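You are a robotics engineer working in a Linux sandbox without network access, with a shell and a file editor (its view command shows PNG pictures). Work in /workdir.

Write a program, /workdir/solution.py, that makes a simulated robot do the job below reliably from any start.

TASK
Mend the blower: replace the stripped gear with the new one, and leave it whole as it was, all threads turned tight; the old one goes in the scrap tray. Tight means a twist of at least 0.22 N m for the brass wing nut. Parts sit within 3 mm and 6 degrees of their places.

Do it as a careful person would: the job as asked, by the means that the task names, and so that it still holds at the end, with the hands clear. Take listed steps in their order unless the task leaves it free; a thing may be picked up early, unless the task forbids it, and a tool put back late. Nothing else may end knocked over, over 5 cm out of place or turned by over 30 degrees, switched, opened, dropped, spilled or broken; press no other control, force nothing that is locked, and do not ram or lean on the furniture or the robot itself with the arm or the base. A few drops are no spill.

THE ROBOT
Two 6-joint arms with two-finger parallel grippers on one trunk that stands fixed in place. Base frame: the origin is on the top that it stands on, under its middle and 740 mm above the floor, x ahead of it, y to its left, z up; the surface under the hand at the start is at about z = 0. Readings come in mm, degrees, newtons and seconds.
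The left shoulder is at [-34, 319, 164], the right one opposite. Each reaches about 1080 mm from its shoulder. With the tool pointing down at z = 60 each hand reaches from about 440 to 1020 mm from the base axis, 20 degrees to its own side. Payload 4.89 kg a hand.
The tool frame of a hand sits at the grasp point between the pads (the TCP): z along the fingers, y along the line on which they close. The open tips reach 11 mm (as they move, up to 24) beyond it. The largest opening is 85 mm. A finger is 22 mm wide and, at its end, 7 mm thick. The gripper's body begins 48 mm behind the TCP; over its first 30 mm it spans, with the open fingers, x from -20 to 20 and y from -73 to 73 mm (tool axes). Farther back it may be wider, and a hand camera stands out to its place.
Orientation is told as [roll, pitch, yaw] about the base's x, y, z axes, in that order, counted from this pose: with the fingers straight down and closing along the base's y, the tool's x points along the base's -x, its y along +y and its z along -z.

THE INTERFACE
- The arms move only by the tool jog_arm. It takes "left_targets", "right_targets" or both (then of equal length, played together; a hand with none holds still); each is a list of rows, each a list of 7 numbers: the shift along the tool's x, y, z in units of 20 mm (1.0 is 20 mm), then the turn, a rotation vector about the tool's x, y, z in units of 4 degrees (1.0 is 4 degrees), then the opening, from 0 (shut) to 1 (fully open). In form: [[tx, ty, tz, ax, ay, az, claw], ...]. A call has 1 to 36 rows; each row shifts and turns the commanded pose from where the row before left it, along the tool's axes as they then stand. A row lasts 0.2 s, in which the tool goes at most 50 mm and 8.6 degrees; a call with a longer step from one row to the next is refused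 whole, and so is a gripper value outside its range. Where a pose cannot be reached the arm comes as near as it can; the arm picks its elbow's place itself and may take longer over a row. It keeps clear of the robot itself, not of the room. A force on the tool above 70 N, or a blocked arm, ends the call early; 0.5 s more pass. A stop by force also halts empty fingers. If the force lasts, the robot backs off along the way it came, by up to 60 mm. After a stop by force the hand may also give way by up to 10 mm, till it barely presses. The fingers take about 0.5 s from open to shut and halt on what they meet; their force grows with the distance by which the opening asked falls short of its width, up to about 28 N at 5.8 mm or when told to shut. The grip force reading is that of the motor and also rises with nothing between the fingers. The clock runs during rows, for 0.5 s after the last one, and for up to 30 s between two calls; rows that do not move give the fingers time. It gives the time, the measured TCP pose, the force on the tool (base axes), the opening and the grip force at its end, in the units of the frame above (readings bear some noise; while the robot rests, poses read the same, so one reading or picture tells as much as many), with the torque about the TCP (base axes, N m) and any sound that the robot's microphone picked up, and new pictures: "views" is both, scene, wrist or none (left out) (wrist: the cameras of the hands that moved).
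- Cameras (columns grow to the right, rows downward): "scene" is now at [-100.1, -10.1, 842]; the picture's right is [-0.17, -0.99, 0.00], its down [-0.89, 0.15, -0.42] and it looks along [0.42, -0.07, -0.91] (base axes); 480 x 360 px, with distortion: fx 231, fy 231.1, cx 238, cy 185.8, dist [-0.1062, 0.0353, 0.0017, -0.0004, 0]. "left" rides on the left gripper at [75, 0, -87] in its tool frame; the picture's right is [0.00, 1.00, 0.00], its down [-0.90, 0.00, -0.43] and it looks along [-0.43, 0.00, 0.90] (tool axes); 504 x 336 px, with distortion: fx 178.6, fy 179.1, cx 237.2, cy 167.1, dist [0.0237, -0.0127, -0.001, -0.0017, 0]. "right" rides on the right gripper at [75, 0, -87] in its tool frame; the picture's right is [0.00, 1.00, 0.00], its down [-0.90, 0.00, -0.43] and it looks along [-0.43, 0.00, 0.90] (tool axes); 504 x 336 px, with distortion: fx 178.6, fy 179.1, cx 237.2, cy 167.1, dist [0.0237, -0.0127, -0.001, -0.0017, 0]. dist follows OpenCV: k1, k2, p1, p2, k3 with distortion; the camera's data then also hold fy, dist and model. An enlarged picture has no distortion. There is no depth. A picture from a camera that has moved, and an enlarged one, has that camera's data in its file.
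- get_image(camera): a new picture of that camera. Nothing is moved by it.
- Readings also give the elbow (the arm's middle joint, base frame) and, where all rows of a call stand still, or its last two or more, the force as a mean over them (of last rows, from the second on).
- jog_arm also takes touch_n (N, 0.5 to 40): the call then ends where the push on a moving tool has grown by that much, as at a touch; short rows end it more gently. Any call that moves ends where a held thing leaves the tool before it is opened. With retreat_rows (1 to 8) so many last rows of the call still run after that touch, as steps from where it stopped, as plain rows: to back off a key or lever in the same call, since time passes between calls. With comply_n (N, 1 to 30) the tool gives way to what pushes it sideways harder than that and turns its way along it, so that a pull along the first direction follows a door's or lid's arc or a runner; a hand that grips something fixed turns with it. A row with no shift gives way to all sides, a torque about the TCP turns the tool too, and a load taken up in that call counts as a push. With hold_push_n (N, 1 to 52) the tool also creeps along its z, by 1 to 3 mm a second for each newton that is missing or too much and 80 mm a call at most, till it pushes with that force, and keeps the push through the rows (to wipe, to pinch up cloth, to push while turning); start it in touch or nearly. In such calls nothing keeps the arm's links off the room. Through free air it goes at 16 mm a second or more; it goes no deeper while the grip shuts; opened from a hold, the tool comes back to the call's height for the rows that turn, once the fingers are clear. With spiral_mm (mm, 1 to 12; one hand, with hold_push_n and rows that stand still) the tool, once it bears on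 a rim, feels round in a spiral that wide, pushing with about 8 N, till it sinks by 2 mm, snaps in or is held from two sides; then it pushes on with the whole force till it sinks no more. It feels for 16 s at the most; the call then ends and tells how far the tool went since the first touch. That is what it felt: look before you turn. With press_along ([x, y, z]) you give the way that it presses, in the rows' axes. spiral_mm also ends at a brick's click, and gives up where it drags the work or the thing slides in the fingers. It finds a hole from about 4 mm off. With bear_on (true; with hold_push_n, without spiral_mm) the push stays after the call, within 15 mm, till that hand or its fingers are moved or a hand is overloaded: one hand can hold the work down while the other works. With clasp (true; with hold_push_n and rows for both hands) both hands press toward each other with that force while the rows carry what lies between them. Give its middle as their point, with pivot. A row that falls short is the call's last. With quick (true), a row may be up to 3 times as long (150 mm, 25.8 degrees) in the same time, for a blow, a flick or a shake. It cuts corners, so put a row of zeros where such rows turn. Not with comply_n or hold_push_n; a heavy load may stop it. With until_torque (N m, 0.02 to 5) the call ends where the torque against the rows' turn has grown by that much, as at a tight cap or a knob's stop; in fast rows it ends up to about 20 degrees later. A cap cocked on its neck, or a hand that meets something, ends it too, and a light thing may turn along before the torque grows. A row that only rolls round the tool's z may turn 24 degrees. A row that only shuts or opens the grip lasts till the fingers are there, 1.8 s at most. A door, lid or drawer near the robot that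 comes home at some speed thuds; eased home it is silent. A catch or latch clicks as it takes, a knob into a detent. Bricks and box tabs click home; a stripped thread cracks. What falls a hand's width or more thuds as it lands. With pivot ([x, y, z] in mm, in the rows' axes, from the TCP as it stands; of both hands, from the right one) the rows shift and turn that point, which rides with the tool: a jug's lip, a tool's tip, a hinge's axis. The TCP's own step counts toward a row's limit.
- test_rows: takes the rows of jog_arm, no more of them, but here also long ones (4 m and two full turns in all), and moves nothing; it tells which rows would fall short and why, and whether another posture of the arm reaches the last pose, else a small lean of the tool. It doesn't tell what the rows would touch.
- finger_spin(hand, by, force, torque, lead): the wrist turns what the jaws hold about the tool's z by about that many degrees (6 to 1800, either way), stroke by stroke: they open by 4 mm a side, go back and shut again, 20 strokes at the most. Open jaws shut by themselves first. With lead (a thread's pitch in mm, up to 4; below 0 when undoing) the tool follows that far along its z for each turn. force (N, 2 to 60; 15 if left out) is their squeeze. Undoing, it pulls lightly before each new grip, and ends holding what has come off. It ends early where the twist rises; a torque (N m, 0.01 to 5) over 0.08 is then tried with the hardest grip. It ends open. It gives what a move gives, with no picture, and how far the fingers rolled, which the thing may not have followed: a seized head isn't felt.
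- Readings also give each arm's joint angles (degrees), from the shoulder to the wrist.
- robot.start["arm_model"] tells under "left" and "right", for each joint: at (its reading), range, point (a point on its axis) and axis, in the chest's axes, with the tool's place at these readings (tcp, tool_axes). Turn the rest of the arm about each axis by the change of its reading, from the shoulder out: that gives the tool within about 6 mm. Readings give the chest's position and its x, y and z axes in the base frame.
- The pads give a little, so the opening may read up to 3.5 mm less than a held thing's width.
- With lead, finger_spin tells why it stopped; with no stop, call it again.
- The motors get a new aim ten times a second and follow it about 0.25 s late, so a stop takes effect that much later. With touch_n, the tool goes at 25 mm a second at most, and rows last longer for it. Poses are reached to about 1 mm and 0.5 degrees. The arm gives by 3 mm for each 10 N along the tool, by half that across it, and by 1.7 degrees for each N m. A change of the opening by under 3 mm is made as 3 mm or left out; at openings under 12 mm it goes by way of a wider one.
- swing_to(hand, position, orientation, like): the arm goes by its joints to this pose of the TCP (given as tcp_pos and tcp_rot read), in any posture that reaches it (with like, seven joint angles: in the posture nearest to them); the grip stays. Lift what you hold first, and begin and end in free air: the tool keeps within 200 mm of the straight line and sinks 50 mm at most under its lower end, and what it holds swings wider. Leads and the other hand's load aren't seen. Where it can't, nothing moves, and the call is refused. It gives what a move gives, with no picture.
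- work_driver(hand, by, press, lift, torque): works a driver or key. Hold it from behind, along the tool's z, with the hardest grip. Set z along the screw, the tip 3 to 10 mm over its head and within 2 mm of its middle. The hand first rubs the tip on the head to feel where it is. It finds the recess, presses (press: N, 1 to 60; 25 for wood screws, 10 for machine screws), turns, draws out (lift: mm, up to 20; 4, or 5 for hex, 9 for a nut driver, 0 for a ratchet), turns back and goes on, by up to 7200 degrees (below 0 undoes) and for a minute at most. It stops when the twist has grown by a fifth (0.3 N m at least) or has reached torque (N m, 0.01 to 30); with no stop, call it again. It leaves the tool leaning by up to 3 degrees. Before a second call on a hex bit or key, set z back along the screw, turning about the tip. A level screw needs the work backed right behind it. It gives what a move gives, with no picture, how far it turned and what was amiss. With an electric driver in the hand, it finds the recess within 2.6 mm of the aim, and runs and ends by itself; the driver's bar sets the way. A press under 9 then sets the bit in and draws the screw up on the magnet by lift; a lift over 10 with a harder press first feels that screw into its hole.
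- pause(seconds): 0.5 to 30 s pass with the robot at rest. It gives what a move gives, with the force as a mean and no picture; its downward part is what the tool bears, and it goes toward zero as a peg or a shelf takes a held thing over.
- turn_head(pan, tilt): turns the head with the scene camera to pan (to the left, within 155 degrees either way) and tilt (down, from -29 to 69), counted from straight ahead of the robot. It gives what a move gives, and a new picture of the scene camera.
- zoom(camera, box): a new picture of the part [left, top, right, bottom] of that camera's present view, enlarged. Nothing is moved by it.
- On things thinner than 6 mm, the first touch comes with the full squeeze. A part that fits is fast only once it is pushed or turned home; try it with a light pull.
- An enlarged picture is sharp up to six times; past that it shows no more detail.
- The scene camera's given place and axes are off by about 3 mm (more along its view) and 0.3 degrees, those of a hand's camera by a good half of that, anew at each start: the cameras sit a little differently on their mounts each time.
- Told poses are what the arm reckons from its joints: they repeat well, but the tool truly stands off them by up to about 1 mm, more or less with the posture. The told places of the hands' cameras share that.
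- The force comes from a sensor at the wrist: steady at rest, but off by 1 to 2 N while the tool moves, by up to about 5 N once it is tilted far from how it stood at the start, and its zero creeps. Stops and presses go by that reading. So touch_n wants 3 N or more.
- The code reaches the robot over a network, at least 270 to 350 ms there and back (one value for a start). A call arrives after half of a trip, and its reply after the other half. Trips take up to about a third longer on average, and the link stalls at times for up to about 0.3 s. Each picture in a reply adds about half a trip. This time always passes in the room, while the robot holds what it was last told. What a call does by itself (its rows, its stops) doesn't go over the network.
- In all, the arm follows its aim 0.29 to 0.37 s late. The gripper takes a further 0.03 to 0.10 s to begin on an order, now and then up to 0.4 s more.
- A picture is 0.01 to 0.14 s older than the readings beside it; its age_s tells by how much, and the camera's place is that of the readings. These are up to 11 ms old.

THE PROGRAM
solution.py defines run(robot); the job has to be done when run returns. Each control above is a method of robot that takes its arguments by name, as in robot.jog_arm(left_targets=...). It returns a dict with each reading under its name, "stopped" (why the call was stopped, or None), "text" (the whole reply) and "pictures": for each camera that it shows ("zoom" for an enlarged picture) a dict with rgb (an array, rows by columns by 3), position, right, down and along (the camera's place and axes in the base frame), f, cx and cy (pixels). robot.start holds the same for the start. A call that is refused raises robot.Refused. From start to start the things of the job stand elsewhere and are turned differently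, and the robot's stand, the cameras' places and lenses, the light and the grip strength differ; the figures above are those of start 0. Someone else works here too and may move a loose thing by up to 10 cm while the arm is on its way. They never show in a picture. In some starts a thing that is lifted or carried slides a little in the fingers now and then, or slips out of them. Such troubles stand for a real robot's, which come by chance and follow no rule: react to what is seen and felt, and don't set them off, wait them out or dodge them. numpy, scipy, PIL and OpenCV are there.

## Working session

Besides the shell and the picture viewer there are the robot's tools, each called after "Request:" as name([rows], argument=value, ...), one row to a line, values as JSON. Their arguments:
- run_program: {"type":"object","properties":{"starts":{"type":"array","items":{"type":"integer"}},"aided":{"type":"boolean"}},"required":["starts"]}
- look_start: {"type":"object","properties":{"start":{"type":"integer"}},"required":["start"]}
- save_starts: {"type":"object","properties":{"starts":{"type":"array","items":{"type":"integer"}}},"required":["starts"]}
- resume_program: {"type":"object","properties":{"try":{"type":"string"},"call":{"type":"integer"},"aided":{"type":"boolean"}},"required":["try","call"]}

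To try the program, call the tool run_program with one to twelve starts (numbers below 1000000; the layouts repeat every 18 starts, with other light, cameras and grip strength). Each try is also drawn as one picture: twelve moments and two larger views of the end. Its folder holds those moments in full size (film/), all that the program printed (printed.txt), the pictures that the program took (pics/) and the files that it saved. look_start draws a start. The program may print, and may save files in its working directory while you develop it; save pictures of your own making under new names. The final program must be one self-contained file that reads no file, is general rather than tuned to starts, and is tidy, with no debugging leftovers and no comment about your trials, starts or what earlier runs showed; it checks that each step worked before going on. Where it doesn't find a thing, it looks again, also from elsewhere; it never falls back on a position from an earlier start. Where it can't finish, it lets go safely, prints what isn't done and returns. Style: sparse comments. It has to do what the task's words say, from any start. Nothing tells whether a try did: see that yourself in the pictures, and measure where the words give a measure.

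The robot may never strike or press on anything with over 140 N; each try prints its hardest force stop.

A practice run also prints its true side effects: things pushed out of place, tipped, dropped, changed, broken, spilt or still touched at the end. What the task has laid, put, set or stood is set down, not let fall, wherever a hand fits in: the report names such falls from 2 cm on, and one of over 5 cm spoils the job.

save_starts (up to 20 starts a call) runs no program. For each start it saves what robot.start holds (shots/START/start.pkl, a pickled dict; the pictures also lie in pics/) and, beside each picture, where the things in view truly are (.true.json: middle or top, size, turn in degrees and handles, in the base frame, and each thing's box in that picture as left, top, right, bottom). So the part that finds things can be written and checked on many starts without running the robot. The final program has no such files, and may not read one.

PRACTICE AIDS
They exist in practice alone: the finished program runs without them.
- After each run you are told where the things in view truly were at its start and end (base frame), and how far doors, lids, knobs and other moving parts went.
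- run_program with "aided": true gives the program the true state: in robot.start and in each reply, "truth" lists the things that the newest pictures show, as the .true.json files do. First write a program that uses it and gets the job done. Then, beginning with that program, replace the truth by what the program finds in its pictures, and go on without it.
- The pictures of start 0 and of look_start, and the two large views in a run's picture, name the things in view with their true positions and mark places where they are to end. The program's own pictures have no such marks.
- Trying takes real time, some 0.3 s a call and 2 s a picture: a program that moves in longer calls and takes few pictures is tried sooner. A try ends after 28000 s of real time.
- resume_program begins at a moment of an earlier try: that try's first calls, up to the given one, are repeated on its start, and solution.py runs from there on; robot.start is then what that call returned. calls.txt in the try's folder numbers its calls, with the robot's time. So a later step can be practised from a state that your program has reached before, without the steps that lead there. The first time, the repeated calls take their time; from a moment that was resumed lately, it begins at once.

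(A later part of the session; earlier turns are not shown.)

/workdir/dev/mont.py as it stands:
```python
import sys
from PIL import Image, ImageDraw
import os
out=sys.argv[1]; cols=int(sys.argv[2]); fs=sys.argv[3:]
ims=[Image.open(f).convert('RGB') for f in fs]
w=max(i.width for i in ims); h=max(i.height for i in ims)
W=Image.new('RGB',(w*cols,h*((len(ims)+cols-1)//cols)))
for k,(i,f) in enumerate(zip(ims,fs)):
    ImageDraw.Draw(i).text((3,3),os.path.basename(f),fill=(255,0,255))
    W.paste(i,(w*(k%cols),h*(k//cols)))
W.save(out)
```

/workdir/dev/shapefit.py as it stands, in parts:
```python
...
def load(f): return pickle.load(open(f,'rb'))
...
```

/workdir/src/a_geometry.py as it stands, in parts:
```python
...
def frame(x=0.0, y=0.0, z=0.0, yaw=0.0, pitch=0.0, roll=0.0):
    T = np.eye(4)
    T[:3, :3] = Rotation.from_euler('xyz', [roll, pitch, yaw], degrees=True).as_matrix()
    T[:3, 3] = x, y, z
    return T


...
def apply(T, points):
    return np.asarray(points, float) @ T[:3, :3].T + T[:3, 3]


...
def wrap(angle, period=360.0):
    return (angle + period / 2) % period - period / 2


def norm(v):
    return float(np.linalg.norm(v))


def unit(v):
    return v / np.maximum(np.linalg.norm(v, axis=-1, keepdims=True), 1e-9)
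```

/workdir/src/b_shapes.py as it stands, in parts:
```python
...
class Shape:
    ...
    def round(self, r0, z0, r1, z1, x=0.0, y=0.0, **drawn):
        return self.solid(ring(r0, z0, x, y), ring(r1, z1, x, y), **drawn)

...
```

View /tmp/m.png

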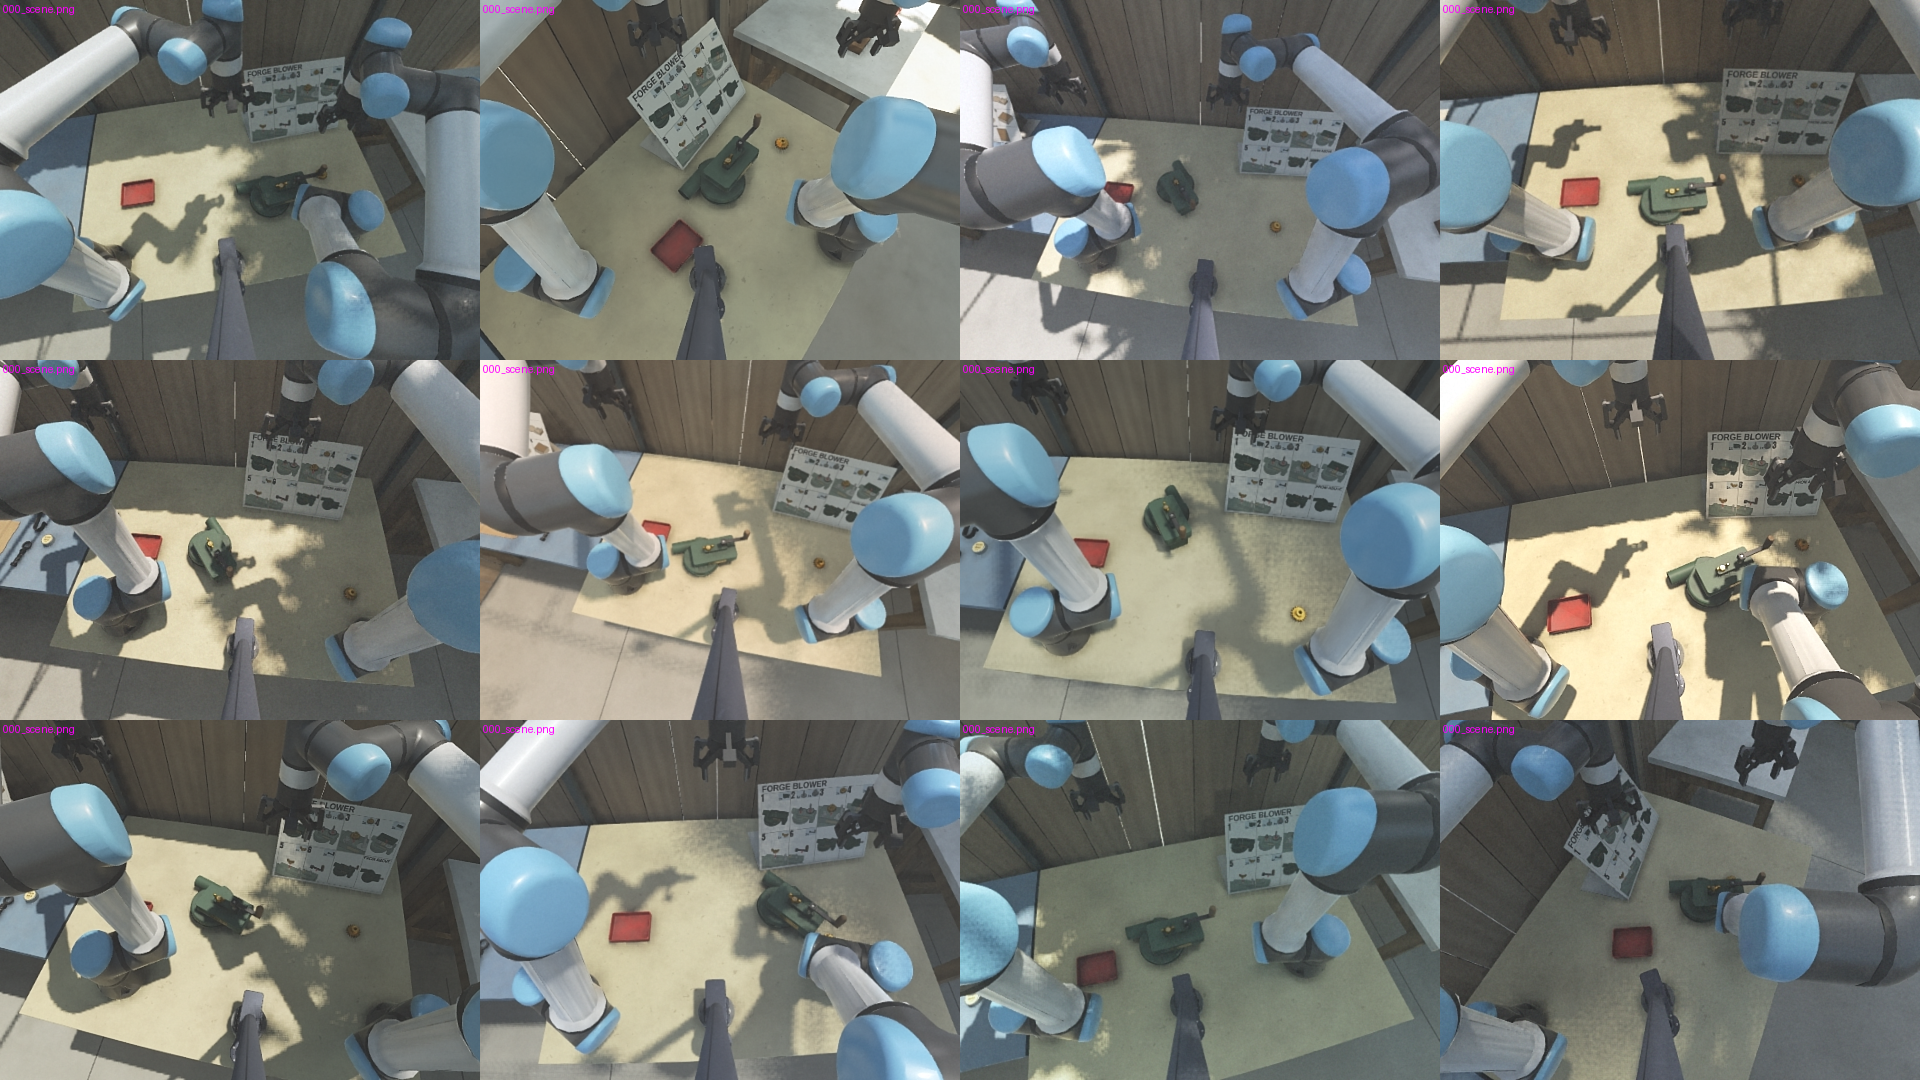

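```bash
cd /workdir && python3 -c "
import pickle,numpy as np,pprint
s=pickle.load(open('shots/0/start.pkl','rb'))
print([k for k in s]); pprint.pprint(s['arm_model'],width=200)
for i in range(18):
    s=pickle.load(open(f'shots/{i}/start.pkl','rb'))
    print(i,s['left_tcp_pos'],s['left_tcp_rot'],s['left_joint angles'],'|',s['right_tcp_pos'],s['right_tcp_rot'],s['right_joint angles'],s['head pan, tilt'], s['chest position'])
"
```

```text
['stopped', 'text', 'time', 'left_tcp_pos', 'left_tcp_rot', 'left_ft_force', 'left_moment', 'left_finger_gap', 'left_gripper_force', 'left_joint angles', 'left_elbow', 'right_tcp_pos', 'right_tcp_rot', 'right_ft_force', 'right_moment', 'right_finger_gap', 'right_gripper_force', 'right_joint angles', 'right_elbow', 'chest position', 'chest axes', 'head pan, tilt', 'pictures', 'arm_model']
{'left': {'at': [42.89, 10.01, 0.0, 81.58, 91.56, 89.99, 42.85],
          'axis': [[0.0, 0.0, -1.0], [0.6806, 0.7326, 0.0], [0.0, 0.0, 0.0], [0.6806, 0.7326, 0.0], [-0.6806, -0.7326, 0.0], [0.7326, -0.6806, -0.0005], [0.0005, -0.0003, 1.0]],
          'point': [[60.0, 420.0, 0.0], [-33.9, 318.9, 0.0], [-33.9, 318.9, 0.0], [109.4, 364.6, 418.6], [396.5, 97.9, 407.6], [310.0, 4.8, 407.6], [383.2, -63.2, 307.6]],
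          'range': [[-170.0, 170.0], [-95.0, 112.0], [0.0, 0.0], [2.0, 164.0], [-66.0, 273.0], [-170.0, 170.0], [-175.0, 175.0]],
          'slides': [False, False, False, False, False, False, False],
          'tcp': [383.2, -63.2, 165.5],
          'tool_axes': [[-1.0, 0.0007, 0.0005], [0.0007, 1.0, 0.0003], [-0.0005, 0.0003, -1.0]]},
 'right': {'at': [-22.85, -42.77, 0.0, 122.18, 79.41, 90.12, -22.85],
           'axis': [[0.0, 0.0, 1.0], [0.3883, 0.9215, 0.0], [0.0, 0.0, 0.0], [0.3883, 0.9215, 0.0], [-0.3883, -0.9215, 0.0], [-0.9216, 0.3883, 0.0001], [-0.0008, -0.0018, -1.0]],
           'point': [[60.0, -420.0, 0.0], [113.6, -292.8, 0.0], [113.6, -292.8, 0.0], [-203.2, -301.5, 312.0], [151.9, -451.1, 384.1], [201.2, -334.1, 384.1], [293.3, -373.1, 284.1]],
           'range': [[-170.0, 170.0], [-95.0, 112.0], [0.0, 0.0], [2.0, 164.0], [-66.0, 273.0], [-170.0, 170.0], [-175.0, 175.0]],
           'slides': [False, False, False, False, False, False, False],
           'tcp': [293.1, -373.3, 142.0],
           'tool_axes': [[-1.0, 0.0, 0.0008], [0.0, 1.0, -0.0018], [-0.0008, -0.0018, -1.0]]}}
0 [383.1, -63.2, 329.6] [0.0, 0.0, 0.0] [42.9, 10.0, 0.0, 81.6, 91.6, 90.0, 42.9] | [293.0, -373.2, 306.0] [-0.1, 0.0, 0.0] [-22.8, -42.8, 0.0, 122.2, 79.4, 90.1, -22.8] [-9.5, 65.0] [0.0, 0.1, 164.1]
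1 [558.9, 47.9, 321.0] [0.0, 0.0, 0.0] [24.3, 15.9, 0.0, 75.6, 91.4, 90.0, 24.3] | [465.3, -467.8, 346.3] [0.0, 0.0, 0.0] [-25.9, -14.5, 0.0, 102.6, 88.1, 90.0, -25.9] [-8.2, 64.7] [-0.0, -0.0, 164.0]
2 [481.8, 526.0, 374.4] [0.1, -0.2, 0.0] [-32.1, -10.6, 0.0, 95.6, 85.2, 90.0, -32.1] | [560.2, -14.4, 322.1] [0.0, 0.1, 0.2] [27.0, 19.0, 0.0, 71.2, 90.1, 90.0, 26.8] [6.8, 59.3] [0.0, 0.1, 164.1]
3 [518.4, 215.5, 342.9] [-0.1, -0.2, 0.0] [8.5, -1.3, 0.0, 91.9, 90.8, 89.9, 8.5] | [515.2, -223.0, 375.4] [0.0, 0.0, -0.1] [7.8, -1.8, 0.0, 87.6, 85.8, 90.0, 7.8] [-3.3, 67.9] [-0.1, -0.1, 163.9]
4 [601.1, 539.3, 339.6] [0.0, 0.0, 0.0] [-26.4, 6.2, 0.0, 84.6, 90.8, 90.0, -26.5] | [469.1, -71.5, 400.7] [0.0, 0.0, 0.0] [26.0, 4.3, 0.0, 77.6, 82.0, 90.0, 26.0] [5.6, 61.1] [-0.1, -0.0, 164.1]
5 [508.7, 486.4, 396.6] [0.0, 0.0, -0.1] [-25.7, -7.5, 0.0, 89.7, 82.2, 90.0, -25.7] | [554.9, -80.1, 325.0] [0.0, 0.1, -0.4] [21.6, 12.8, 0.0, 78.9, 91.5, 90.0, 22.0] [11.0, 65.6] [-0.1, 0.1, 164.1]
6 [597.5, 494.1, 377.2] [0.0, 0.0, 0.0] [-22.2, 4.7, 0.0, 80.7, 85.4, 90.0, -22.2] | [558.7, -52.2, 325.4] [0.0, 0.1, -0.2] [23.9, 15.5, 0.0, 75.4, 90.8, 90.0, 24.1] [4.1, 59.9] [-0.1, -0.1, 163.9]
7 [474.1, -27.4, 385.0] [0.0, 0.0, 0.0] [34.5, 14.5, 0.0, 67.9, 82.4, 90.0, 34.5] | [217.3, -321.9, 401.1] [0.0, -0.1, 0.1] [-14.3, -47.6, 0.0, 108.2, 60.7, 90.0, -14.4] [-11.3, 61.7] [-0.1, -0.2, 163.9]
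8 [526.8, 562.5, 399.9] [0.0, 0.0, 0.0] [-32.9, -2.6, 0.0, 84.8, 82.2, 90.0, -32.9] | [388.4, -10.4, 380.9] [0.0, 0.0, -0.1] [36.5, 2.3, 0.0, 82.7, 85.0, 90.0, 36.5] [11.2, 59.9] [0.1, -0.2, 164.0]
9 [472.8, -44.2, 419.2] [0.0, 0.0, 0.0] [35.9, 17.2, 0.0, 59.3, 76.5, 90.0, 35.9] | [316.4, -354.4, 350.0] [-0.2, 0.0, 0.0] [-15.8, -36.6, 0.0, 113.8, 77.2, 90.2, -15.8] [-2.7, 62.0] [0.0, 0.1, 164.0]
10 [546.0, 127.9, 312.2] [0.0, 0.0, -0.1] [17.3, 8.1, 0.0, 86.4, 94.5, 90.0, 17.3] | [574.3, -390.7, 321.7] [-0.1, 0.0, 0.0] [-11.7, 0.9, 0.0, 92.8, 93.7, 90.1, -11.7] [-13.2, 62.3] [0.0, 0.1, 164.0]
11 [386.4, -39.5, 353.3] [0.0, 0.0, 0.0] [40.8, 7.5, 0.0, 81.0, 88.5, 90.0, 40.9] | [368.2, -423.1, 403.9] [0.0, 0.0, 0.0] [-26.3, -28.0, 0.0, 102.2, 74.2, 90.0, -26.3] [-20.8, 63.7] [0.0, 0.1, 164.0]
12 [557.1, -61.6, 343.2] [0.0, 0.1, -0.1] [32.9, 26.5, 0.0, 57.5, 83.9, 89.9, 32.8] | [415.6, -441.8, 405.4] [0.0, 0.0, 0.0] [-25.6, -21.0, 0.0, 98.2, 77.2, 90.0, -25.6] [-8.8, 67.4] [0.0, 0.0, 163.9]
13 [447.4, 477.3, 339.2] [0.0, 0.0, 0.0] [-28.4, -16.9, 0.0, 105.4, 88.4, 90.0, -28.4] | [473.6, 24.4, 387.5] [0.0, 0.0, 0.0] [34.3, 14.2, 0.0, 68.0, 82.1, 90.0, 34.3] [0.4, 64.3] [0.1, -0.1, 164.1]
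14 [474.5, -29.9, 390.6] [-0.1, -0.1, -0.1] [34.7, 14.8, 0.0, 66.8, 81.7, 90.0, 34.6] | [435.6, -512.4, 342.7] [-0.1, -0.1, 0.0] [-34.0, -17.7, 0.0, 105.4, 87.9, 90.1, -34.0] [-1.1, 68.4] [-0.0, 0.0, 164.0]
15 [560.6, -11.8, 350.5] [0.0, 0.0, 0.0] [29.1, 21.7, 0.0, 63.4, 85.1, 90.0, 29.1] | [352.5, -487.2, 395.1] [0.0, 0.0, 0.0] [-39.5, -29.6, 0.0, 104.3, 74.7, 90.0, -39.5] [-11.6, 65.5] [-0.0, 0.1, 164.1]
16 [386.6, -34.6, 385.2] [0.0, 0.1, 0.0] [40.4, 7.3, 0.0, 76.6, 83.8, 89.9, 40.5] | [479.9, -551.8, 357.5] [0.0, 0.1, 0.0] [-35.2, -9.8, 0.0, 97.3, 87.5, 90.0, -35.2] [-32.8, 60.4] [-0.1, -0.1, 163.9]
17 [558.6, 52.2, 332.3] [0.0, 0.0, 0.0] [23.9, 15.4, 0.0, 74.6, 90.0, 90.0, 23.9] | [492.4, -404.6, 388.1] [0.0, 0.1, -0.1] [-16.0, -10.5, 0.0, 93.4, 82.9, 90.0, -15.9] [-6.1, 71.2] [0.0, 0.0, 164.0]
```

```bash
cd /workdir && python3 dev/mont.py /tmp/m.png 3 $(for i in 12 13 14 15 16 17; do ls shots/$i/pics/*scene.png; done); ls runs/008_start8/film; tail -30 runs/007_start4/printed.txt | cut -c1-260
```

```text
00_250s.png
01_264s.png
02_278s.png
03_310s.png
04_327s.png
05_347s.png
06_351s.png
07_369s.png
08_391s.png
09_434s.png
10_458s.png
11_459s.png
 t 2.5 [329.8, 619.8, 419.0] [-0.2, 0.0, 29.9] F [0.4, 0.4, 0.1] M [-0.04, 0.08, -0.01] gap 85.2 0.1 stop None []
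 t 5.0 [520.3, -350.1, 330.2] [0.2, 0.0, 0.0] F [0.0, -0.3, 0.2] M [0.03, 0.0, 0.0] gap 42.8 0.0 stop None []
('in', 0, 25, 0, 0) {'stopped': None, 'text': "right hand would fall short: row 18, 19, 20, 21, 22, 23, 24, 25, 26, 27, 28, 29, 30, 31, 32, 33, 34, 35, 36 (row 18: the arm would meet the robot's body; short by 4.0 mm and 0.0 degrees; no clear posture reaches t
('in', 0, 25, 0, 15) {'stopped': None, 'text': "right hand would fall short: row 24, 25, 26, 27, 28, 29, 30, 31, 32, 33, 34, 35, 36 (row 24: the arm would meet the robot's body; short by 5.0 mm and 0.0 degrees; no clear posture reaches the last pose from here;
('in', 0, 25, 0, 30) {'stopped': None, 'text': "right hand would fall short: row 28, 29, 30, 31, 32, 33, 34, 35, 36 (row 28: the arm would meet the robot's body; short by 10.0 mm and 0.0 degrees; no clear posture reaches the last pose from here; it does with t
```

View /workdir/runs/008_start8/film.png

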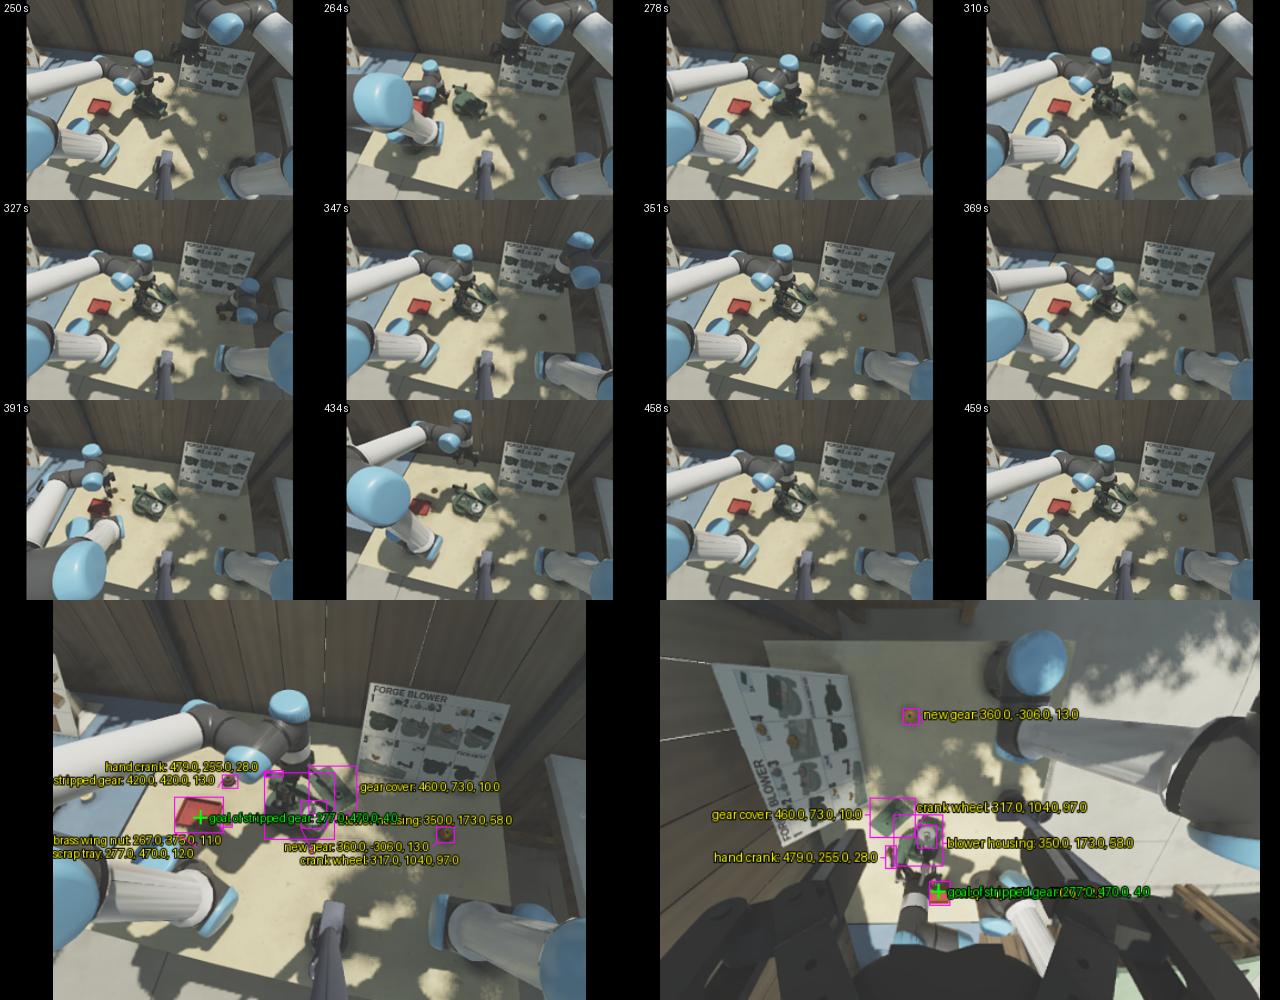

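```bash
cd /workdir && python3 dev/mont.py /tmp/m.png 2 runs/008_start8/high_r.png runs/008_start8/high_r2.png runs/008_start8/high_s.png runs/008_start8/fing_r.png; python3 -c "
import pickle
r=pickle.load(open('runs/007_start4/reach.pkl','rb'))
print(type(r),len(r))
import re
for k,v in (r.items() if isinstance(r,dict) else r):
    t=v if isinstance(v,str) else v['text']
    m=re.search(r'\(row (\d+): ([^;]*)',t)
    print(k, m.groups() if m else t[:40])
" | head -150; cat runs/007_start4/solution.py | sed -n '/^def run/,$p'
```

```text
<class 'list'> 139
def run(robot):
    b = Bot(robot)
    o = b.move('left', [330,620,420], down_pose(30), 1); brief(o,'left')
    o = b.move('right', [520,-350,330], down_pose(0), 0.5); brief(o,'right')
    out=[]
    def test(tag, poses, g=0.5):
        p0,R0_=b.pose('right'); rows=[]
        for p,R in poses:
            rows.append(longrow(p0,R0_,np.array(p,float),R,g)); p0,R0_=np.array(p,float),R
        try: o=robot.test_rows(right_targets=rows); t=o['text']
        except robot.Refused as e: t='refused '+str(e); o={}
        out.append((tag,poses,t))
        if len(out)<4: print(tag,o)
    def planar(j1,d,z,rel,tilt):
        p=np.array([60,-420,0])+Rz(j1)@[d,134,z]
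        return p, Rz(j1)@Rot.from_euler('y',tilt,degrees=True).as_matrix()@down_pose(rel)
    for j1 in (0,):
      for z in (25,100,150,230,400):
        for rel in (0,45,90,-45,-90,135,-135,170):
          for tilt in ((0,15,30,45) if z<120 and rel in(0,90,-90,170) else (0,)):
            test(('in',j1,z,rel,tilt),[planar(j1,d,z,rel,tilt) for d in range(380,20,-10)])
    for z in (25,100,150,230,330):
        test(('out',0,z,0,0),[planar(0,d,z,0,0) for d in range(700,1050,10)])
        for d in (180,240,300,400,500,600,700,800,860):
            test(('ccw',d,z),[planar(j1,d,z,0,0) for j1 in range(0,105,3)])
        for d in (160,200,240,300,400):
            test(('cw',d,z),[planar(j1,d,z,0,0) for j1 in range(0,-140,-4)])
    pickle.dump(out,open('reach.pkl','wb'))Traceback (most recent call last):
  File "<string>", line 6, in <module>
    for k,v in (r.items() if isinstance(r,dict) else r):
        ^^^
ValueError: too many values to unpack (expected 2)
```

View /tmp/m.png

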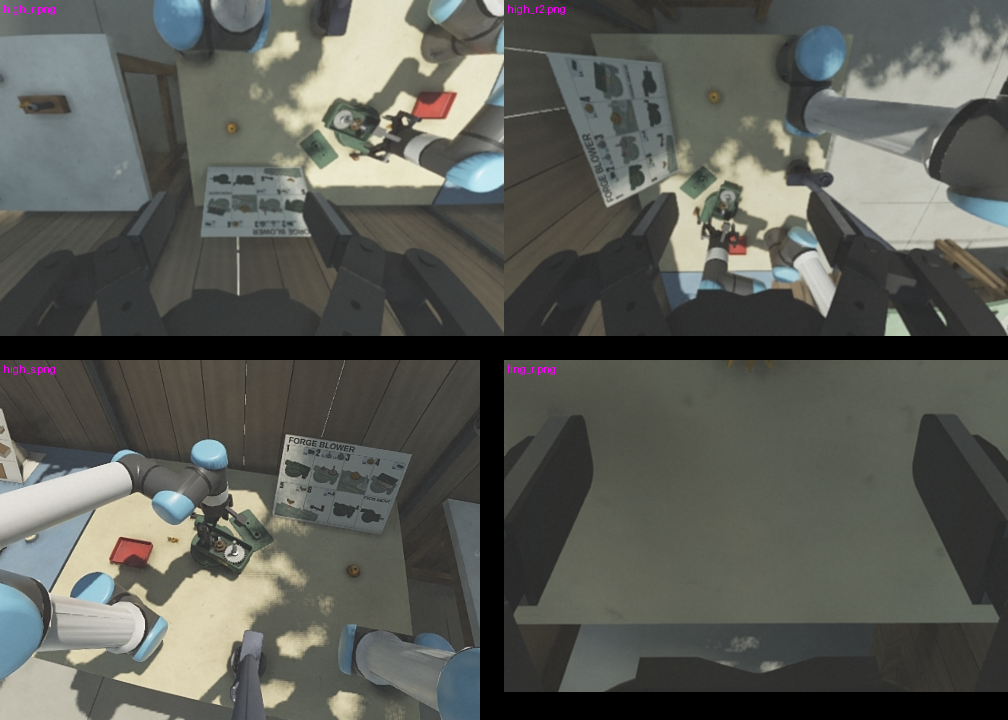

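```bash
cd /workdir && cat > src/d_kinematics.py <<'EOF'


# ---------------------------------------------------------------- the arms' geometry

UPPER, FORE, WRIST, ASIDE, TOOL = 425.0, 392.0, 100.0, 134.0, 242.1
JOINTS = np.array([[-165, 165], [-90, 107], [14, 161], [-60, 265], [-172, 172]])


def chain(a, b, radius, n):
    """Balls (x, y, z, r) in a row, standing for a link."""
    return np.c_[np.linspace(a, b, n), np.full(n, float(radius))]


MAST = np.vstack([chain([0, 0, 0], [0, 0, 170], 48, 4), chain([-25, 0, 200], [-190, 0, 850], 35, 12)])
HAND = np.vstack([chain([0, -42, -64], [0, 42, -64], 30, 3), chain([0, 0, -100], [0, 0, -262], 45, 5),
                  [[78, 0, -98, 30]]])


def finger_balls(gap):
    return np.array([[x, side * (gap / 2 + y), z, r] for side in (-1, 1)
                     for x, y, z, r in ((-6, 3.5, 17, 6), (6, 3.5, 17, 6), (0, 4, 0, 12), (0, 10, -25, 16))])


class Linkage:
    """One arm in its elbow-up posture. The left arm is the mirror image of the right."""

    def __init__(self, base):
        self.base = np.array(base, float)
        self.side = -np.sign(base[1])
        self.mirror = np.diag([1.0, self.side, 1.0, 1.0])
        self.foot = chain([*base[:2], 20], self.base, 72, 4)

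    def local(self, T):
        return self.mirror @ frame(*-self.base) @ T @ self.mirror

    def polar(self, T):
        """Swing of the arm, the wrist's distance and height, the tool's lean (2) and its roll."""
        L = self.local(T)
        centre = L[:3, 3] - TOOL * L[:3, 2]
        radius = max(np.hypot(*centre[:2]), ASIDE + 1e-3)
        swing = wrap(np.degrees(np.arctan2(centre[1], centre[0]) - np.arcsin(ASIDE / radius)))
        R = (frame(yaw=-swing) @ L @ FLIP)[:3, :3]
        sideways, forward, turn = Rotation.from_matrix(R).as_euler('XYZ', degrees=True)[[0, 1, 2]]
        return np.array([swing, np.sqrt(radius ** 2 - ASIDE ** 2), centre[2], sideways, forward, -turn])

    def pose(self, polar):
        swing, out, height, sideways, forward, roll = polar
        lean = frame(roll=sideways) @ frame(pitch=forward) @ frame(yaw=-roll)
        L = frame(yaw=swing) @ frame(out, ASIDE, height) @ lean @ FLIP @ frame(z=TOOL)
        return frame(*self.base) @ self.mirror @ L @ self.mirror

    def links(self, polar):
        """Balls round the links from the shoulder to the wrist, or None out of reach."""
        swing, out, height, sideways, forward, roll = polar
        down = -(frame(roll=sideways) @ frame(pitch=forward))[:3, 2]
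        ahead = unit(np.cross(down, [0, 1, 0]))
        centre = np.array([out, ASIDE, height])
        wrist = centre - WRIST * ahead
        span = np.hypot(wrist[0], wrist[2])
        bend = (span ** 2 - UPPER ** 2 - FORE ** 2) / (2 * UPPER * FORE)
        if abs(bend) >= 1:
            return None
        bend = np.arccos(bend)
        rise = np.arctan2(wrist[0], wrist[2]) - np.arctan2(FORE * np.sin(bend), UPPER + FORE * np.cos(bend))
        angles = np.r_[swing, np.degrees([rise, bend, rise + bend + np.arctan2(ahead[2], ahead[0])]), roll]
        if np.any(angles < JOINTS[:, 0]) or np.any(angles > JOINTS[:, 1]):
            return None
        elbow, y = UPPER * np.array([np.sin(rise), 0, np.cos(rise)]), np.array([0, 1.0, 0])
        wrist = wrist * [1, 0, 1]
        balls = np.vstack([chain(60 * y, 152 * y, 62, 3), chain(138 * y, elbow + 138 * y, 54, 8)[1:],
                           chain(elbow + 150 * y, elbow, 60, 3), chain(elbow, wrist, 42, 9)[1:],
                           chain(wrist + 45 * y, wrist + ASIDE * y, 44, 2),
                           chain(wrist + ASIDE * y - 18 * ahead, centre, 44, 3)])
        balls[:, :3] = apply(frame(*self.base) @ self.mirror @ frame(yaw=swing), balls[:, :3])
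        return balls


def carried(T, balls):
    return np.c_[apply(T, balls[:, :3]), balls[:, 3]]


def room_between(a, b):
    return float((np.linalg.norm(a[:, None, :3] - b[None, :, :3], axis=2) - a[:, None, 3] - b[None, :, 3]).min())
EOF
cat > dev/lib.py <<'EOF'
import glob, pickle, json, sys, time
for _f in sorted(glob.glob('/workdir/src/*.py')): exec(compile(open(_f).read(), _f, 'exec'))
def load(f): return pickle.load(open(f,'rb'))
def truths(i):
    T={}
    for f in glob.glob(f'/workdir/shots/{i}/pics/*.true.json'):
        for t in json.load(open(f))['things']: T[t['name']]=t
    return T
def sheet(ims,cols,out='/tmp/m.png'):
    ims=[i if i.ndim==3 else np.dstack([i]*3) for i in ims]
    h=max(i.shape[0] for i in ims); w=max(i.shape[1] for i in ims)
    W=np.zeros((h*((len(ims)+cols-1)//cols),w*cols,3),np.uint8)
    for k,i in enumerate(ims): W[h*(k//cols):h*(k//cols)+i.shape[0],w*(k%cols):w*(k%cols)+i.shape[1]]=i
    cv2.imwrite(out,W)
EOF
cat > dev/t_kin.py <<'EOF'
from lib import *
A={'left':Linkage([60,420,164]),'right':Linkage([60,-420,164])}
for i in (0,7):
    s=load(f'/workdir/shots/{i}/start.pkl')
    for h in A:
        r=s[h+'_tcp_rot']; T=frame(*s[h+'_tcp_pos'],r[2],r[1],r[0])@FLIP
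        q=A[h].polar(T); print(q.round(1),s[h+'_joint angles'],np.abs(A[h].pose(q)-T).max().round(6),A[h].links(q)[12].round(),s[h+'_elbow'])
R=A['right']
for tag,poses,t in load('/workdir/runs/007_start4/reach.pkl'):
    m=re.search(r'\(row (\d+): ([^;]*)',t)
    k=int(m.group(1))-1 if m else len(poses)-1
    out=[]
    for kk in (k-1,k):
        T=np.eye(4); T[:3,3],T[:3,:3]=poses[kk]; q=R.polar(T); L=R.links(q)
        if L is None: out.append('none'); continue
        H=carried(T,np.vstack([HAND,finger_balls(42)]))
        out.append((round(room_between(H,R.foot)),round(room_between(H,L[:8])),round(room_between(L[-7:],np.vstack([R.foot,L[:6]]))),round(room_between(np.vstack([H,L]),MAST))))
    print(tag,q[:2].round(),m.group(2)[:40] if m else 'OK',out)
EOF
cd dev && python3 t_kin.py
```

```text
[ 42.9 565.6 407.7  -0.    0.   42.9] [42.9, 10.0, 0.0, 81.6, 91.6, 90.0, 42.9] 0.0 [114. 370. 583.  60.] [109.0, 365.0, 582.9]
[-2.290e+01  1.964e+02  3.841e+02 -1.000e-01 -0.000e+00 -2.290e+01] [-22.8, -42.8, 0.0, 122.2, 79.4, 90.1, -22.8] 0.0 [-206. -308.  476.   60.] [-202.9, -302.0, 476.0]
[ 34.5 594.7 463.1  -0.    0.   34.5] [34.5, 14.5, 0.0, 67.9, 82.4, 90.0, 34.5] 0.0 [147. 360. 576.  60.] [143.9, 354.0, 576.1]
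[-1.440e+01  1.276e+02  4.792e+02  0.000e+00 -1.000e-01 -1.450e+01] [-14.3, -47.6, 0.0, 108.2, 60.7, 90.0, -14.4] 0.0 [-244. -342.  451.   60.] [-242.1, -335.8, 451.0]
('in', 0, 25, 0, 0) [  0. 210.] the arm would meet the robot's body [(93, 57, 31, 165), (86, 47, 24, 165)]
('in', 0, 25, 0, 15) [  0. 213.] the arm would meet the robot's body [(73, 22, 49, 165), (67, 12, 43, 165)]
('in', 0, 25, 0, 30) [  0. 231.] the arm would meet the robot's body [(67, 12, 72, 165), (61, 2, 65, 165)]
('in', 0, 25, 0, 45) [  0. 251.] the arm would meet the robot's body [(54, 15, 90, 165), (49, 5, 83, 165)]
('in', 0, 25, 45, 0) [  0. 210.] the arm would meet the robot's body [(81, 79, 31, 165), (72, 69, 24, 165)]
('in', 0, 25, 90, 0) [  0. 210.] the arm would meet the robot's body [(122, 102, 31, 165), (114, 93, 24, 165)]
('in', 0, 25, 90, 15) [  0. 183.] the arm would meet the robot's body [(63, 34, 32, 165), (54, 26, 27, 165)]
('in', 0, 25, 90, 30) [  0. 211.] the arm would meet the robot's body [(57, 24, 58, 165), (48, 16, 52, 165)]
('in', 0, 25, 90, 45) [  0. 241.] the arm would meet the robot's body [(59, 24, 83, 165), (50, 16, 77, 165)]
('in', 0, 25, -45, 0) [  0. 210.] the arm would meet the robot's body [(116, 82, 31, 165), (107, 72, 24, 165)]
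('in', 0, 25, -90, 0) [  0. 210.] the arm would meet the robot's body [(122, 102, 31, 165), (114, 93, 24, 165)]
('in', 0, 25, -90, 15) [  0. 183.] the arm would meet the robot's body [(70, 34, 32, 165), (64, 26, 27, 165)]
('in', 0, 25, -90, 30) [  0. 211.] the arm would meet the robot's body [(63, 24, 58, 165), (58, 16, 52, 165)]
('in', 0, 25, -90, 45) [  0. 241.] the arm would meet the robot's body [(60, 24, 83, 165), (57, 16, 77, 165)]
('in', 0, 25, 135, 0) [  0. 210.] the arm would meet the robot's body [(116, 113, 31, 165), (107, 103, 24, 165)]
('in', 0, 25, -135, 0) [  0. 210.] the arm would meet the robot's body [(141, 113, 31, 165), (132, 104, 24, 165)]
('in', 0, 25, 170, 0) [  0. 200.] the arm would meet the robot's body [(122, 104, 24, 165), (113, 94, 18, 165)]
('in', 0, 25, 170, 15) [  0. 183.] the arm would meet the robot's body [(67, 56, 32, 165), (59, 46, 27, 165)]
('in', 0, 25, 170, 30) [  0. 201.] the arm would meet the robot's body [(47, 44, 52, 165), (39, 34, 46, 165)]
('in', 0, 25, 170, 45) [  0. 221.] the arm would meet the robot's body [(35, 42, 70, 165), (27, 33, 62, 165)]
('in', 0, 100, 0, 0) [  0. 170.] the arm would meet the robot's body [(70, 17, 71, 165), (64, 8, 68, 165)]
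('in', 0, 100, 0, 15) [  0. 193.] the arm would meet the robot's body [(67, 13, 95, 165), (62, 5, 92, 165)]
('in', 0, 100, 0, 30) [  0. 211.] the arm would meet the robot's body [(59, 11, 110, 165), (51, 3, 106, 165)]
('in', 0, 100, 0, 45) [  0. 241.] the arm would meet the robot's body [(51, 21, 124, 165), (46, 13, 119, 165)]
('in', 0, 100, 45, 0) [  0. 130.] the arm would meet the robot's body [(19, 1, 62, 165), (12, -8, 61, 165)]
('in', 0, 100, 90, 0) [  0. 150.] the arm would meet the robot's body [(71, 27, 65, 165), (62, 17, 63, 165)]
('in', 0, 100, 90, 15) [  0. 193.] the arm would meet the robot's body [(75, 26, 95, 165), (66, 16, 92, 165)]
('in', 0, 100, 90, 30) [  0. 231.] the arm would meet the robot's body [(75, 26, 118, 165), (68, 16, 114, 165)]
('in', 0, 100, 90, 45) [  0. 271.] the arm would meet the robot's body [(74, 31, 141, 165), (69, 22, 135, 165)]
('in', 0, 100, -45, 0) [  0. 130.] the arm would meet the robot's body [(50, 7, 62, 165), (43, -2, 61, 165)]
('in', 0, 100, -90, 0) [  0. 150.] the arm would meet the robot's body [(77, 27, 65, 165), (70, 17, 63, 165)]
('in', 0, 100, -90, 15) [  0. 193.] the arm would meet the robot's body [(75, 26, 95, 165), (69, 16, 92, 165)]
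('in', 0, 100, -90, 30) [  0. 231.] the arm would meet the robot's body [(75, 26, 118, 165), (69, 16, 114, 165)]
('in', 0, 100, -90, 45) [  0. 271.] the arm would meet the robot's body [(74, 31, 141, 165), (69, 22, 135, 165)]
('in', 0, 100, 135, 0) [  0. 130.] the arm would meet the robot's body [(50, 18, 62, 165), (43, 8, 61, 165)]
('in', 0, 100, -135, 0) [  0. 130.] the arm would meet the robot's body [(80, 19, 62, 165), (73, 9, 61, 165)]
('in', 0, 100, 170, 0) [  0. 130.] the arm would meet the robot's body [(60, 39, 62, 165), (52, 29, 61, 165)]
('in', 0, 100, 170, 15) [  0. 173.] the arm would meet the robot's body [(57, 38, 90, 165), (49, 28, 87, 165)]
('in', 0, 100, 170, 30) [  0. 201.] the arm would meet the robot's body [(46, 25, 106, 165), (39, 15, 102, 165)]
('in', 0, 100, 170, 45) [  0. 241.] the arm would meet the robot's body [(50, 24, 124, 165), (43, 16, 119, 165)]
('in', 0, 150, 0, 0) [  0. 130.] the arm would meet the robot's body [(68, 14, 104, 165), (64, 8, 103, 165)]
('in', 0, 150, 45, 0) [  0. 120.] the arm would meet the robot's body [(35, 21, 103, 165), (30, 12, 103, 165)]
('in', 0, 150, 90, 0) [  0. 130.] the arm would meet the robot's body [(71, 19, 104, 165), (63, 11, 103, 165)]
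('in', 0, 150, -45, 0) [  0. 120.] the arm would meet the robot's body [(51, 20, 103, 165), (45, 11, 103, 165)]
('in', 0, 150, -90, 0) [  0. 130.] the arm would meet the robot's body [(71, 19, 104, 165), (66, 11, 103, 165)]
('in', 0, 150, 135, 0) [  0. 120.] the arm would meet the robot's body [(51, 20, 103, 165), (45, 11, 103, 165)]
('in', 0, 150, -135, 0) [  0. 120.] the arm would meet the robot's body [(89, 21, 103, 165), (82, 12, 103, 165)]
('in', 0, 150, 170, 0) [ 0. 90.] the arm would meet the robot's body [(38, 14, 103, 165), (32, 6, 104, 165)]
('in', 0, 230, 0, 0) [ 0. 80.] the arm would meet the robot's body [(68, 29, 168, 165), (63, 21, 169, 165)]
('in', 0, 230, 45, 0) [  0. 100.] the arm would meet the robot's body [(88, 33, 167, 165), (85, 25, 167, 165)]
('in', 0, 230, 90, 0) [  0. 100.] the arm would meet the robot's body [(84, 31, 167, 165), (78, 23, 167, 165)]
('in', 0, 230, -45, 0) [ 0. 90.] the arm would meet the robot's body [(72, 26, 167, 165), (67, 17, 168, 165)]
('in', 0, 230, -90, 0) [  0. 100.] the arm would meet the robot's body [(84, 31, 167, 165), (78, 23, 167, 165)]
('in', 0, 230, 135, 0) [ 0. 90.] the arm would meet the robot's body [(72, 26, 167, 165), (67, 17, 168, 165)]
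('in', 0, 230, -135, 0) [  0. 100.] the arm would meet the robot's body [(96, 33, 167, 165), (89, 25, 167, 165)]
('in', 0, 230, 170, 0) [ 0. 80.] the arm would meet the robot's body [(67, 26, 168, 165), (62, 17, 169, 165)]
('in', 0, 400, 0, 0) [ 0. 30.] OK [(169, 146, 284, 165), (168, 143, 285, 165)]
('in', 0, 400, 45, 0) [ 0. 30.] OK [(174, 137, 284, 165), (172, 133, 285, 165)]
('in', 0, 400, 90, 0) [ 0. 30.] OK [(176, 135, 284, 165), (176, 131, 285, 165)]
('in', 0, 400, -45, 0) [ 0. 30.] OK [(170, 137, 284, 165), (169, 133, 285, 165)]
('in', 0, 400, -90, 0) [ 0. 30.] OK [(176, 135, 284, 165), (176, 131, 285, 165)]
('in', 0, 400, 135, 0) [ 0. 30.] OK [(170, 137, 284, 165), (169, 133, 285, 165)]
('in', 0, 400, -135, 0) [ 0. 30.] OK [(174, 137, 284, 165), (172, 133, 285, 165)]
('in', 0, 400, 170, 0) [ 0. 30.] OK [(169, 145, 284, 165), (168, 141, 285, 165)]
('out', 0, 25, 0, 0) [  0. 920.] joint 3 at its end (1 is at the shoulder ['none', 'none']
('ccw', 180, 25) [  0. 180.] the arm would meet the robot's body ['none', 'none']
('ccw', 240, 25) [102. 240.] OK [(108, 76, 45, 132), (108, 76, 45, 143)]
('ccw', 300, 25) [102. 300.] OK [(157, 134, 92, 81), (157, 134, 92, 96)]
('ccw', 400, 25) [ 66. 400.] the arm would meet the robot's body [(247, 233, 165, 12), (247, 233, 165, -9)]
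('ccw', 500, 25) [ 78. 500.] the arm would meet the robot's body [(341, 327, 230, -31), (341, 327, 230, -50)]
('ccw', 600, 25) [ 96. 600.] the arm would meet the robot's body [(437, 371, 297, 2), (437, 371, 297, -6)]
('ccw', 700, 25) [ 63. 700.] the arm would meet the other arm [(534, 416, 366, 98), (534, 416, 366, 85)]
('ccw', 800, 25) [ 66. 800.] the arm would meet the other arm [(632, 445, 432, 69), (632, 445, 432, 51)]
('ccw', 860, 25) [ 66. 860.] the arm would meet the other arm [(691, 458, 472, 64), (691, 458, 472, 43)]
('cw', 160, 25) [  0. 160.] the arm would meet the robot's body ['none', 'none']
('cw', 200, 25) [  0. 200.] the arm would meet the robot's body [(79, 38, 18, 323), (79, 38, 18, 165)]
('cw', 240, 25) [-136.  240.] OK [(108, 76, 45, 326), (108, 76, 45, 333)]
('cw', 300, 25) [-136.  300.] OK [(157, 134, 92, 351), (157, 134, 92, 353)]
('cw', 400, 25) [-136.  400.] OK [(247, 233, 165, 362), (247, 233, 165, 364)]
('out', 0, 100, 0, 0) [  0. 910.] joint 3 at its end (1 is at the shoulder ['none', 'none']
('ccw', 180, 100) [102. 180.] OK [(70, 17, 71, 185), (70, 17, 71, 194)]
('ccw', 240, 100) [102. 240.] OK [(111, 75, 94, 128), (111, 75, 94, 140)]
('ccw', 300, 100) [102. 300.] OK [(160, 133, 126, 74), (160, 133, 126, 88)]
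('ccw', 400, 100) [ 72. 400.] the arm would meet the robot's body [(248, 232, 186, -35), (248, 232, 186, -55)]
('ccw', 500, 100) [ 81. 500.] the arm would meet the robot's body [(342, 322, 246, -39), (342, 322, 246, -44)]
('ccw', 600, 100) [ 69. 600.] the arm would meet the other arm [(438, 381, 311, 111), (438, 381, 311, 92)]
('ccw', 700, 100) [ 60. 700.] the arm would meet the other arm [(535, 411, 378, 119), (535, 411, 378, 108)]
('ccw', 800, 100) [ 63. 800.] the arm would meet the other arm [(633, 436, 442, 91), (633, 436, 442, 75)]
('ccw', 860, 100) [ 66. 860.] the arm would meet the other arm [(692, 447, 481, 66), (692, 447, 481, 47)]
('cw', 160, 100) [  0. 160.] the arm would meet the robot's body [(59, -1, 65, 317), (59, -1, 65, 165)]
('cw', 200, 100) [-136.  200.] OK [(82, 36, 78, 302), (82, 36, 78, 319)]
('cw', 240, 100) [-136.  240.] OK [(111, 75, 94, 307), (111, 75, 94, 321)]
('cw', 300, 100) [-136.  300.] OK [(160, 133, 126, 322), (160, 133, 126, 330)]
('cw', 400, 100) [-136.  400.] OK [(248, 232, 186, 359), (248, 232, 186, 360)]
('out', 0, 150, 0, 0) [  0. 890.] joint 3 at its end (1 is at the shoulder ['none', 'none']
('ccw', 180, 150) [102. 180.] OK [(86, 41, 110, 185), (86, 41, 110, 194)]
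('ccw', 240, 150) [102. 240.] OK [(124, 91, 128, 127), (124, 91, 128, 137)]
('ccw', 300, 150) [102. 300.] OK [(171, 146, 156, 71), (171, 146, 156, 84)]
('ccw', 400, 150) [ 75. 400.] the arm would meet the robot's body [(257, 241, 205, -35), (257, 241, 205, -53)]
('ccw', 500, 150) [ 81. 500.] the arm would meet the robot's body [(349, 323, 262, -4), (349, 323, 262, -25)]
('ccw', 600, 150) [ 69. 600.] the arm would meet the other arm [(443, 377, 325, 124), (443, 377, 325, 107)]
('ccw', 700, 150) [ 60. 700.] the arm would meet the other arm [(540, 405, 388, 122), (540, 405, 388, 112)]
('ccw', 800, 150) [ 63. 800.] the arm would meet the other arm [(637, 429, 451, 92), (637, 429, 451, 76)]
('ccw', 860, 150) [ 66. 860.] the arm would meet the other arm [(696, 439, 490, 66), (696, 439, 490, 47)]
('cw', 160, 150) [-136.  160.] OK [(76, 27, 106, 300), (76, 27, 106, 318)]
('cw', 200, 150) [-136.  200.] OK [(98, 57, 115, 301), (98, 57, 115, 320)]
('cw', 240, 150) [-136.  240.] OK [(124, 91, 128, 303), (124, 91, 128, 319)]
('cw', 300, 150) [-136.  300.] OK [(171, 146, 156, 313), (171, 146, 156, 324)]
('cw', 400, 150) [-136.  400.] OK [(257, 241, 205, 346), (257, 241, 205, 348)]
('out', 0, 230, 0, 0) [  0. 870.] joint 3 at its end (1 is at the shoulder ['none', 'none']
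('ccw', 180, 230) [102. 180.] OK [(133, 102, 171, 183), (133, 102, 171, 192)]
('ccw', 240, 230) [102. 240.] OK [(165, 139, 182, 124), (165, 139, 182, 134)]
('ccw', 300, 230) [102. 300.] OK [(205, 185, 200, 66), (205, 185, 200, 78)]
('ccw', 400, 230) [ 75. 400.] the arm would meet the robot's body [(283, 263, 242, -1), (283, 263, 242, -15)]
('ccw', 500, 230) [ 66. 500.] the arm would meet the other arm [(370, 327, 294, 121), (370, 327, 294, 101)]
('ccw', 600, 230) [ 63. 600.] the arm would meet the other arm [(461, 370, 352, 168), (461, 370, 352, 168)]
('ccw', 700, 230) [ 63. 700.] the arm would meet the other arm [(555, 396, 410, 119), (555, 396, 410, 112)]
('ccw', 800, 230) [ 66. 800.] the arm would meet the other arm [(650, 420, 471, 76), (650, 420, 471, 60)]
('ccw', 860, 230) [ 72. 860.] the arm would meet the robot's body ['none', 'none']
('cw', 160, 230) [-136.  160.] OK [(117, 92, 168, 300), (117, 92, 168, 322)]
('cw', 200, 230) [-136.  200.] OK [(142, 113, 174, 300), (142, 113, 174, 320)]
('cw', 240, 230) [-136.  240.] OK [(165, 139, 182, 302), (165, 139, 182, 319)]
('cw', 300, 230) [-136.  300.] OK [(205, 185, 200, 309), (205, 185, 200, 322)]
('cw', 400, 230) [-136.  400.] OK [(283, 263, 242, 334), (283, 263, 242, 339)]
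('out', 0, 330, 0, 0) [  0. 820.] joint 3 at its end (1 is at the shoulder ['none', 'none']
('ccw', 180, 330) [102. 180.] OK [(176, 161, 239, 184), (176, 161, 239, 192)]
('ccw', 240, 330) [102. 240.] OK [(220, 201, 248, 124), (220, 201, 248, 133)]
('ccw', 300, 330) [102. 300.] OK [(268, 233, 262, 65), (268, 233, 262, 76)]
('ccw', 400, 330) [ 78. 400.] the arm would meet the robot's body [(335, 288, 297, 2), (335, 288, 297, -20)]
('ccw', 500, 330) [ 66. 500.] the arm would meet the other arm [(413, 334, 342, 144), (413, 334, 342, 122)]
('ccw', 600, 330) [ 63. 600.] the arm would meet the other arm [(498, 362, 391, 176), (498, 362, 391, 177)]
('ccw', 700, 330) [ 63. 700.] the arm would meet the other arm [(587, 388, 444, 120), (587, 388, 444, 113)]
('ccw', 800, 330) [ 66. 800.] the arm would meet the other arm [(678, 403, 501, 69), (678, 403, 501, 52)]
('ccw', 860, 330) [  0. 860.] joint 3 at its end (1 is at the shoulder ['none', 'none']
('cw', 160, 330) [-136.  160.] OK [(163, 146, 237, 300), (163, 146, 237, 321)]
('cw', 200, 330) [-136.  200.] OK [(190, 177, 241, 301), (190, 177, 241, 320)]
('cw', 240, 330) [-136.  240.] OK [(220, 201, 248, 302), (220, 201, 248, 319)]
('cw', 300, 330) [-136.  300.] OK [(268, 233, 262, 308), (268, 233, 262, 321)]
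('cw', 400, 330) [-136.  400.] OK [(335, 288, 297, 329), (335, 288, 297, 335)]
```

Request:
save_starts(starts=[18,19,20,21,22,23,24,25,26,27,28,29,30,31,32,33,34,35])

```text
shots/18: start.pkl, pics/000_scene.true.json, pics/000_right.true.json, pics/000_left.true.json
shots/19: start.pkl, pics/000_scene.true.json, pics/000_right.true.json, pics/000_left.true.json
shots/20: start.pkl, pics/000_scene.true.json, pics/000_right.true.json, pics/000_left.true.json
shots/21: start.pkl, pics/000_scene.true.json, pics/000_right.true.json, pics/000_left.true.json
shots/22: start.pkl, pics/000_scene.true.json, pics/000_right.true.json, pics/000_left.true.json
shots/23: start.pkl, pics/000_scene.true.json, pics/000_right.true.json, pics/000_left.true.json
shots/24: start.pkl, pics/000_scene.true.json, pics/000_right.true.json, pics/000_left.true.json
shots/25: start.pkl, pics/000_scene.true.json, pics/000_right.true.json, pics/000_left.true.json
shots/26: start.pkl, pics/000_scene.true.json, pics/000_right.true.json, pics/000_left.true.json
shots/27: start.pkl, pics/000_scene.true.json, pics/000_right.true.json, pics/000_left.true.json
shots/28: start.pkl, pics/000_scene.true.json, pics/000_right.true.json, pics/000_left.true.json
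shots/29: start.pkl, pics/000_scene.true.json, pics/000_right.true.json, pics/000_left.true.json
shots/30: start.pkl, pics/000_scene.true.json, pics/000_right.true.json, pics/000_left.true.json
shots/31: start.pkl, pics/000_scene.true.json, pics/000_right.true.json, pics/000_left.true.json
shots/32: start.pkl, pics/000_scene.true.json, pics/000_right.true.json, pics/000_left.true.json
shots/33: start.pkl, pics/000_scene.true.json, pics/000_right.true.json, pics/000_left.true.json
shots/34: start.pkl, pics/000_scene.true.json, pics/000_right.true.json, pics/000_left.true.json
shots/35: start.pkl, pics/000_scene.true.json, pics/000_right.true.json, pics/000_left.true.json
```

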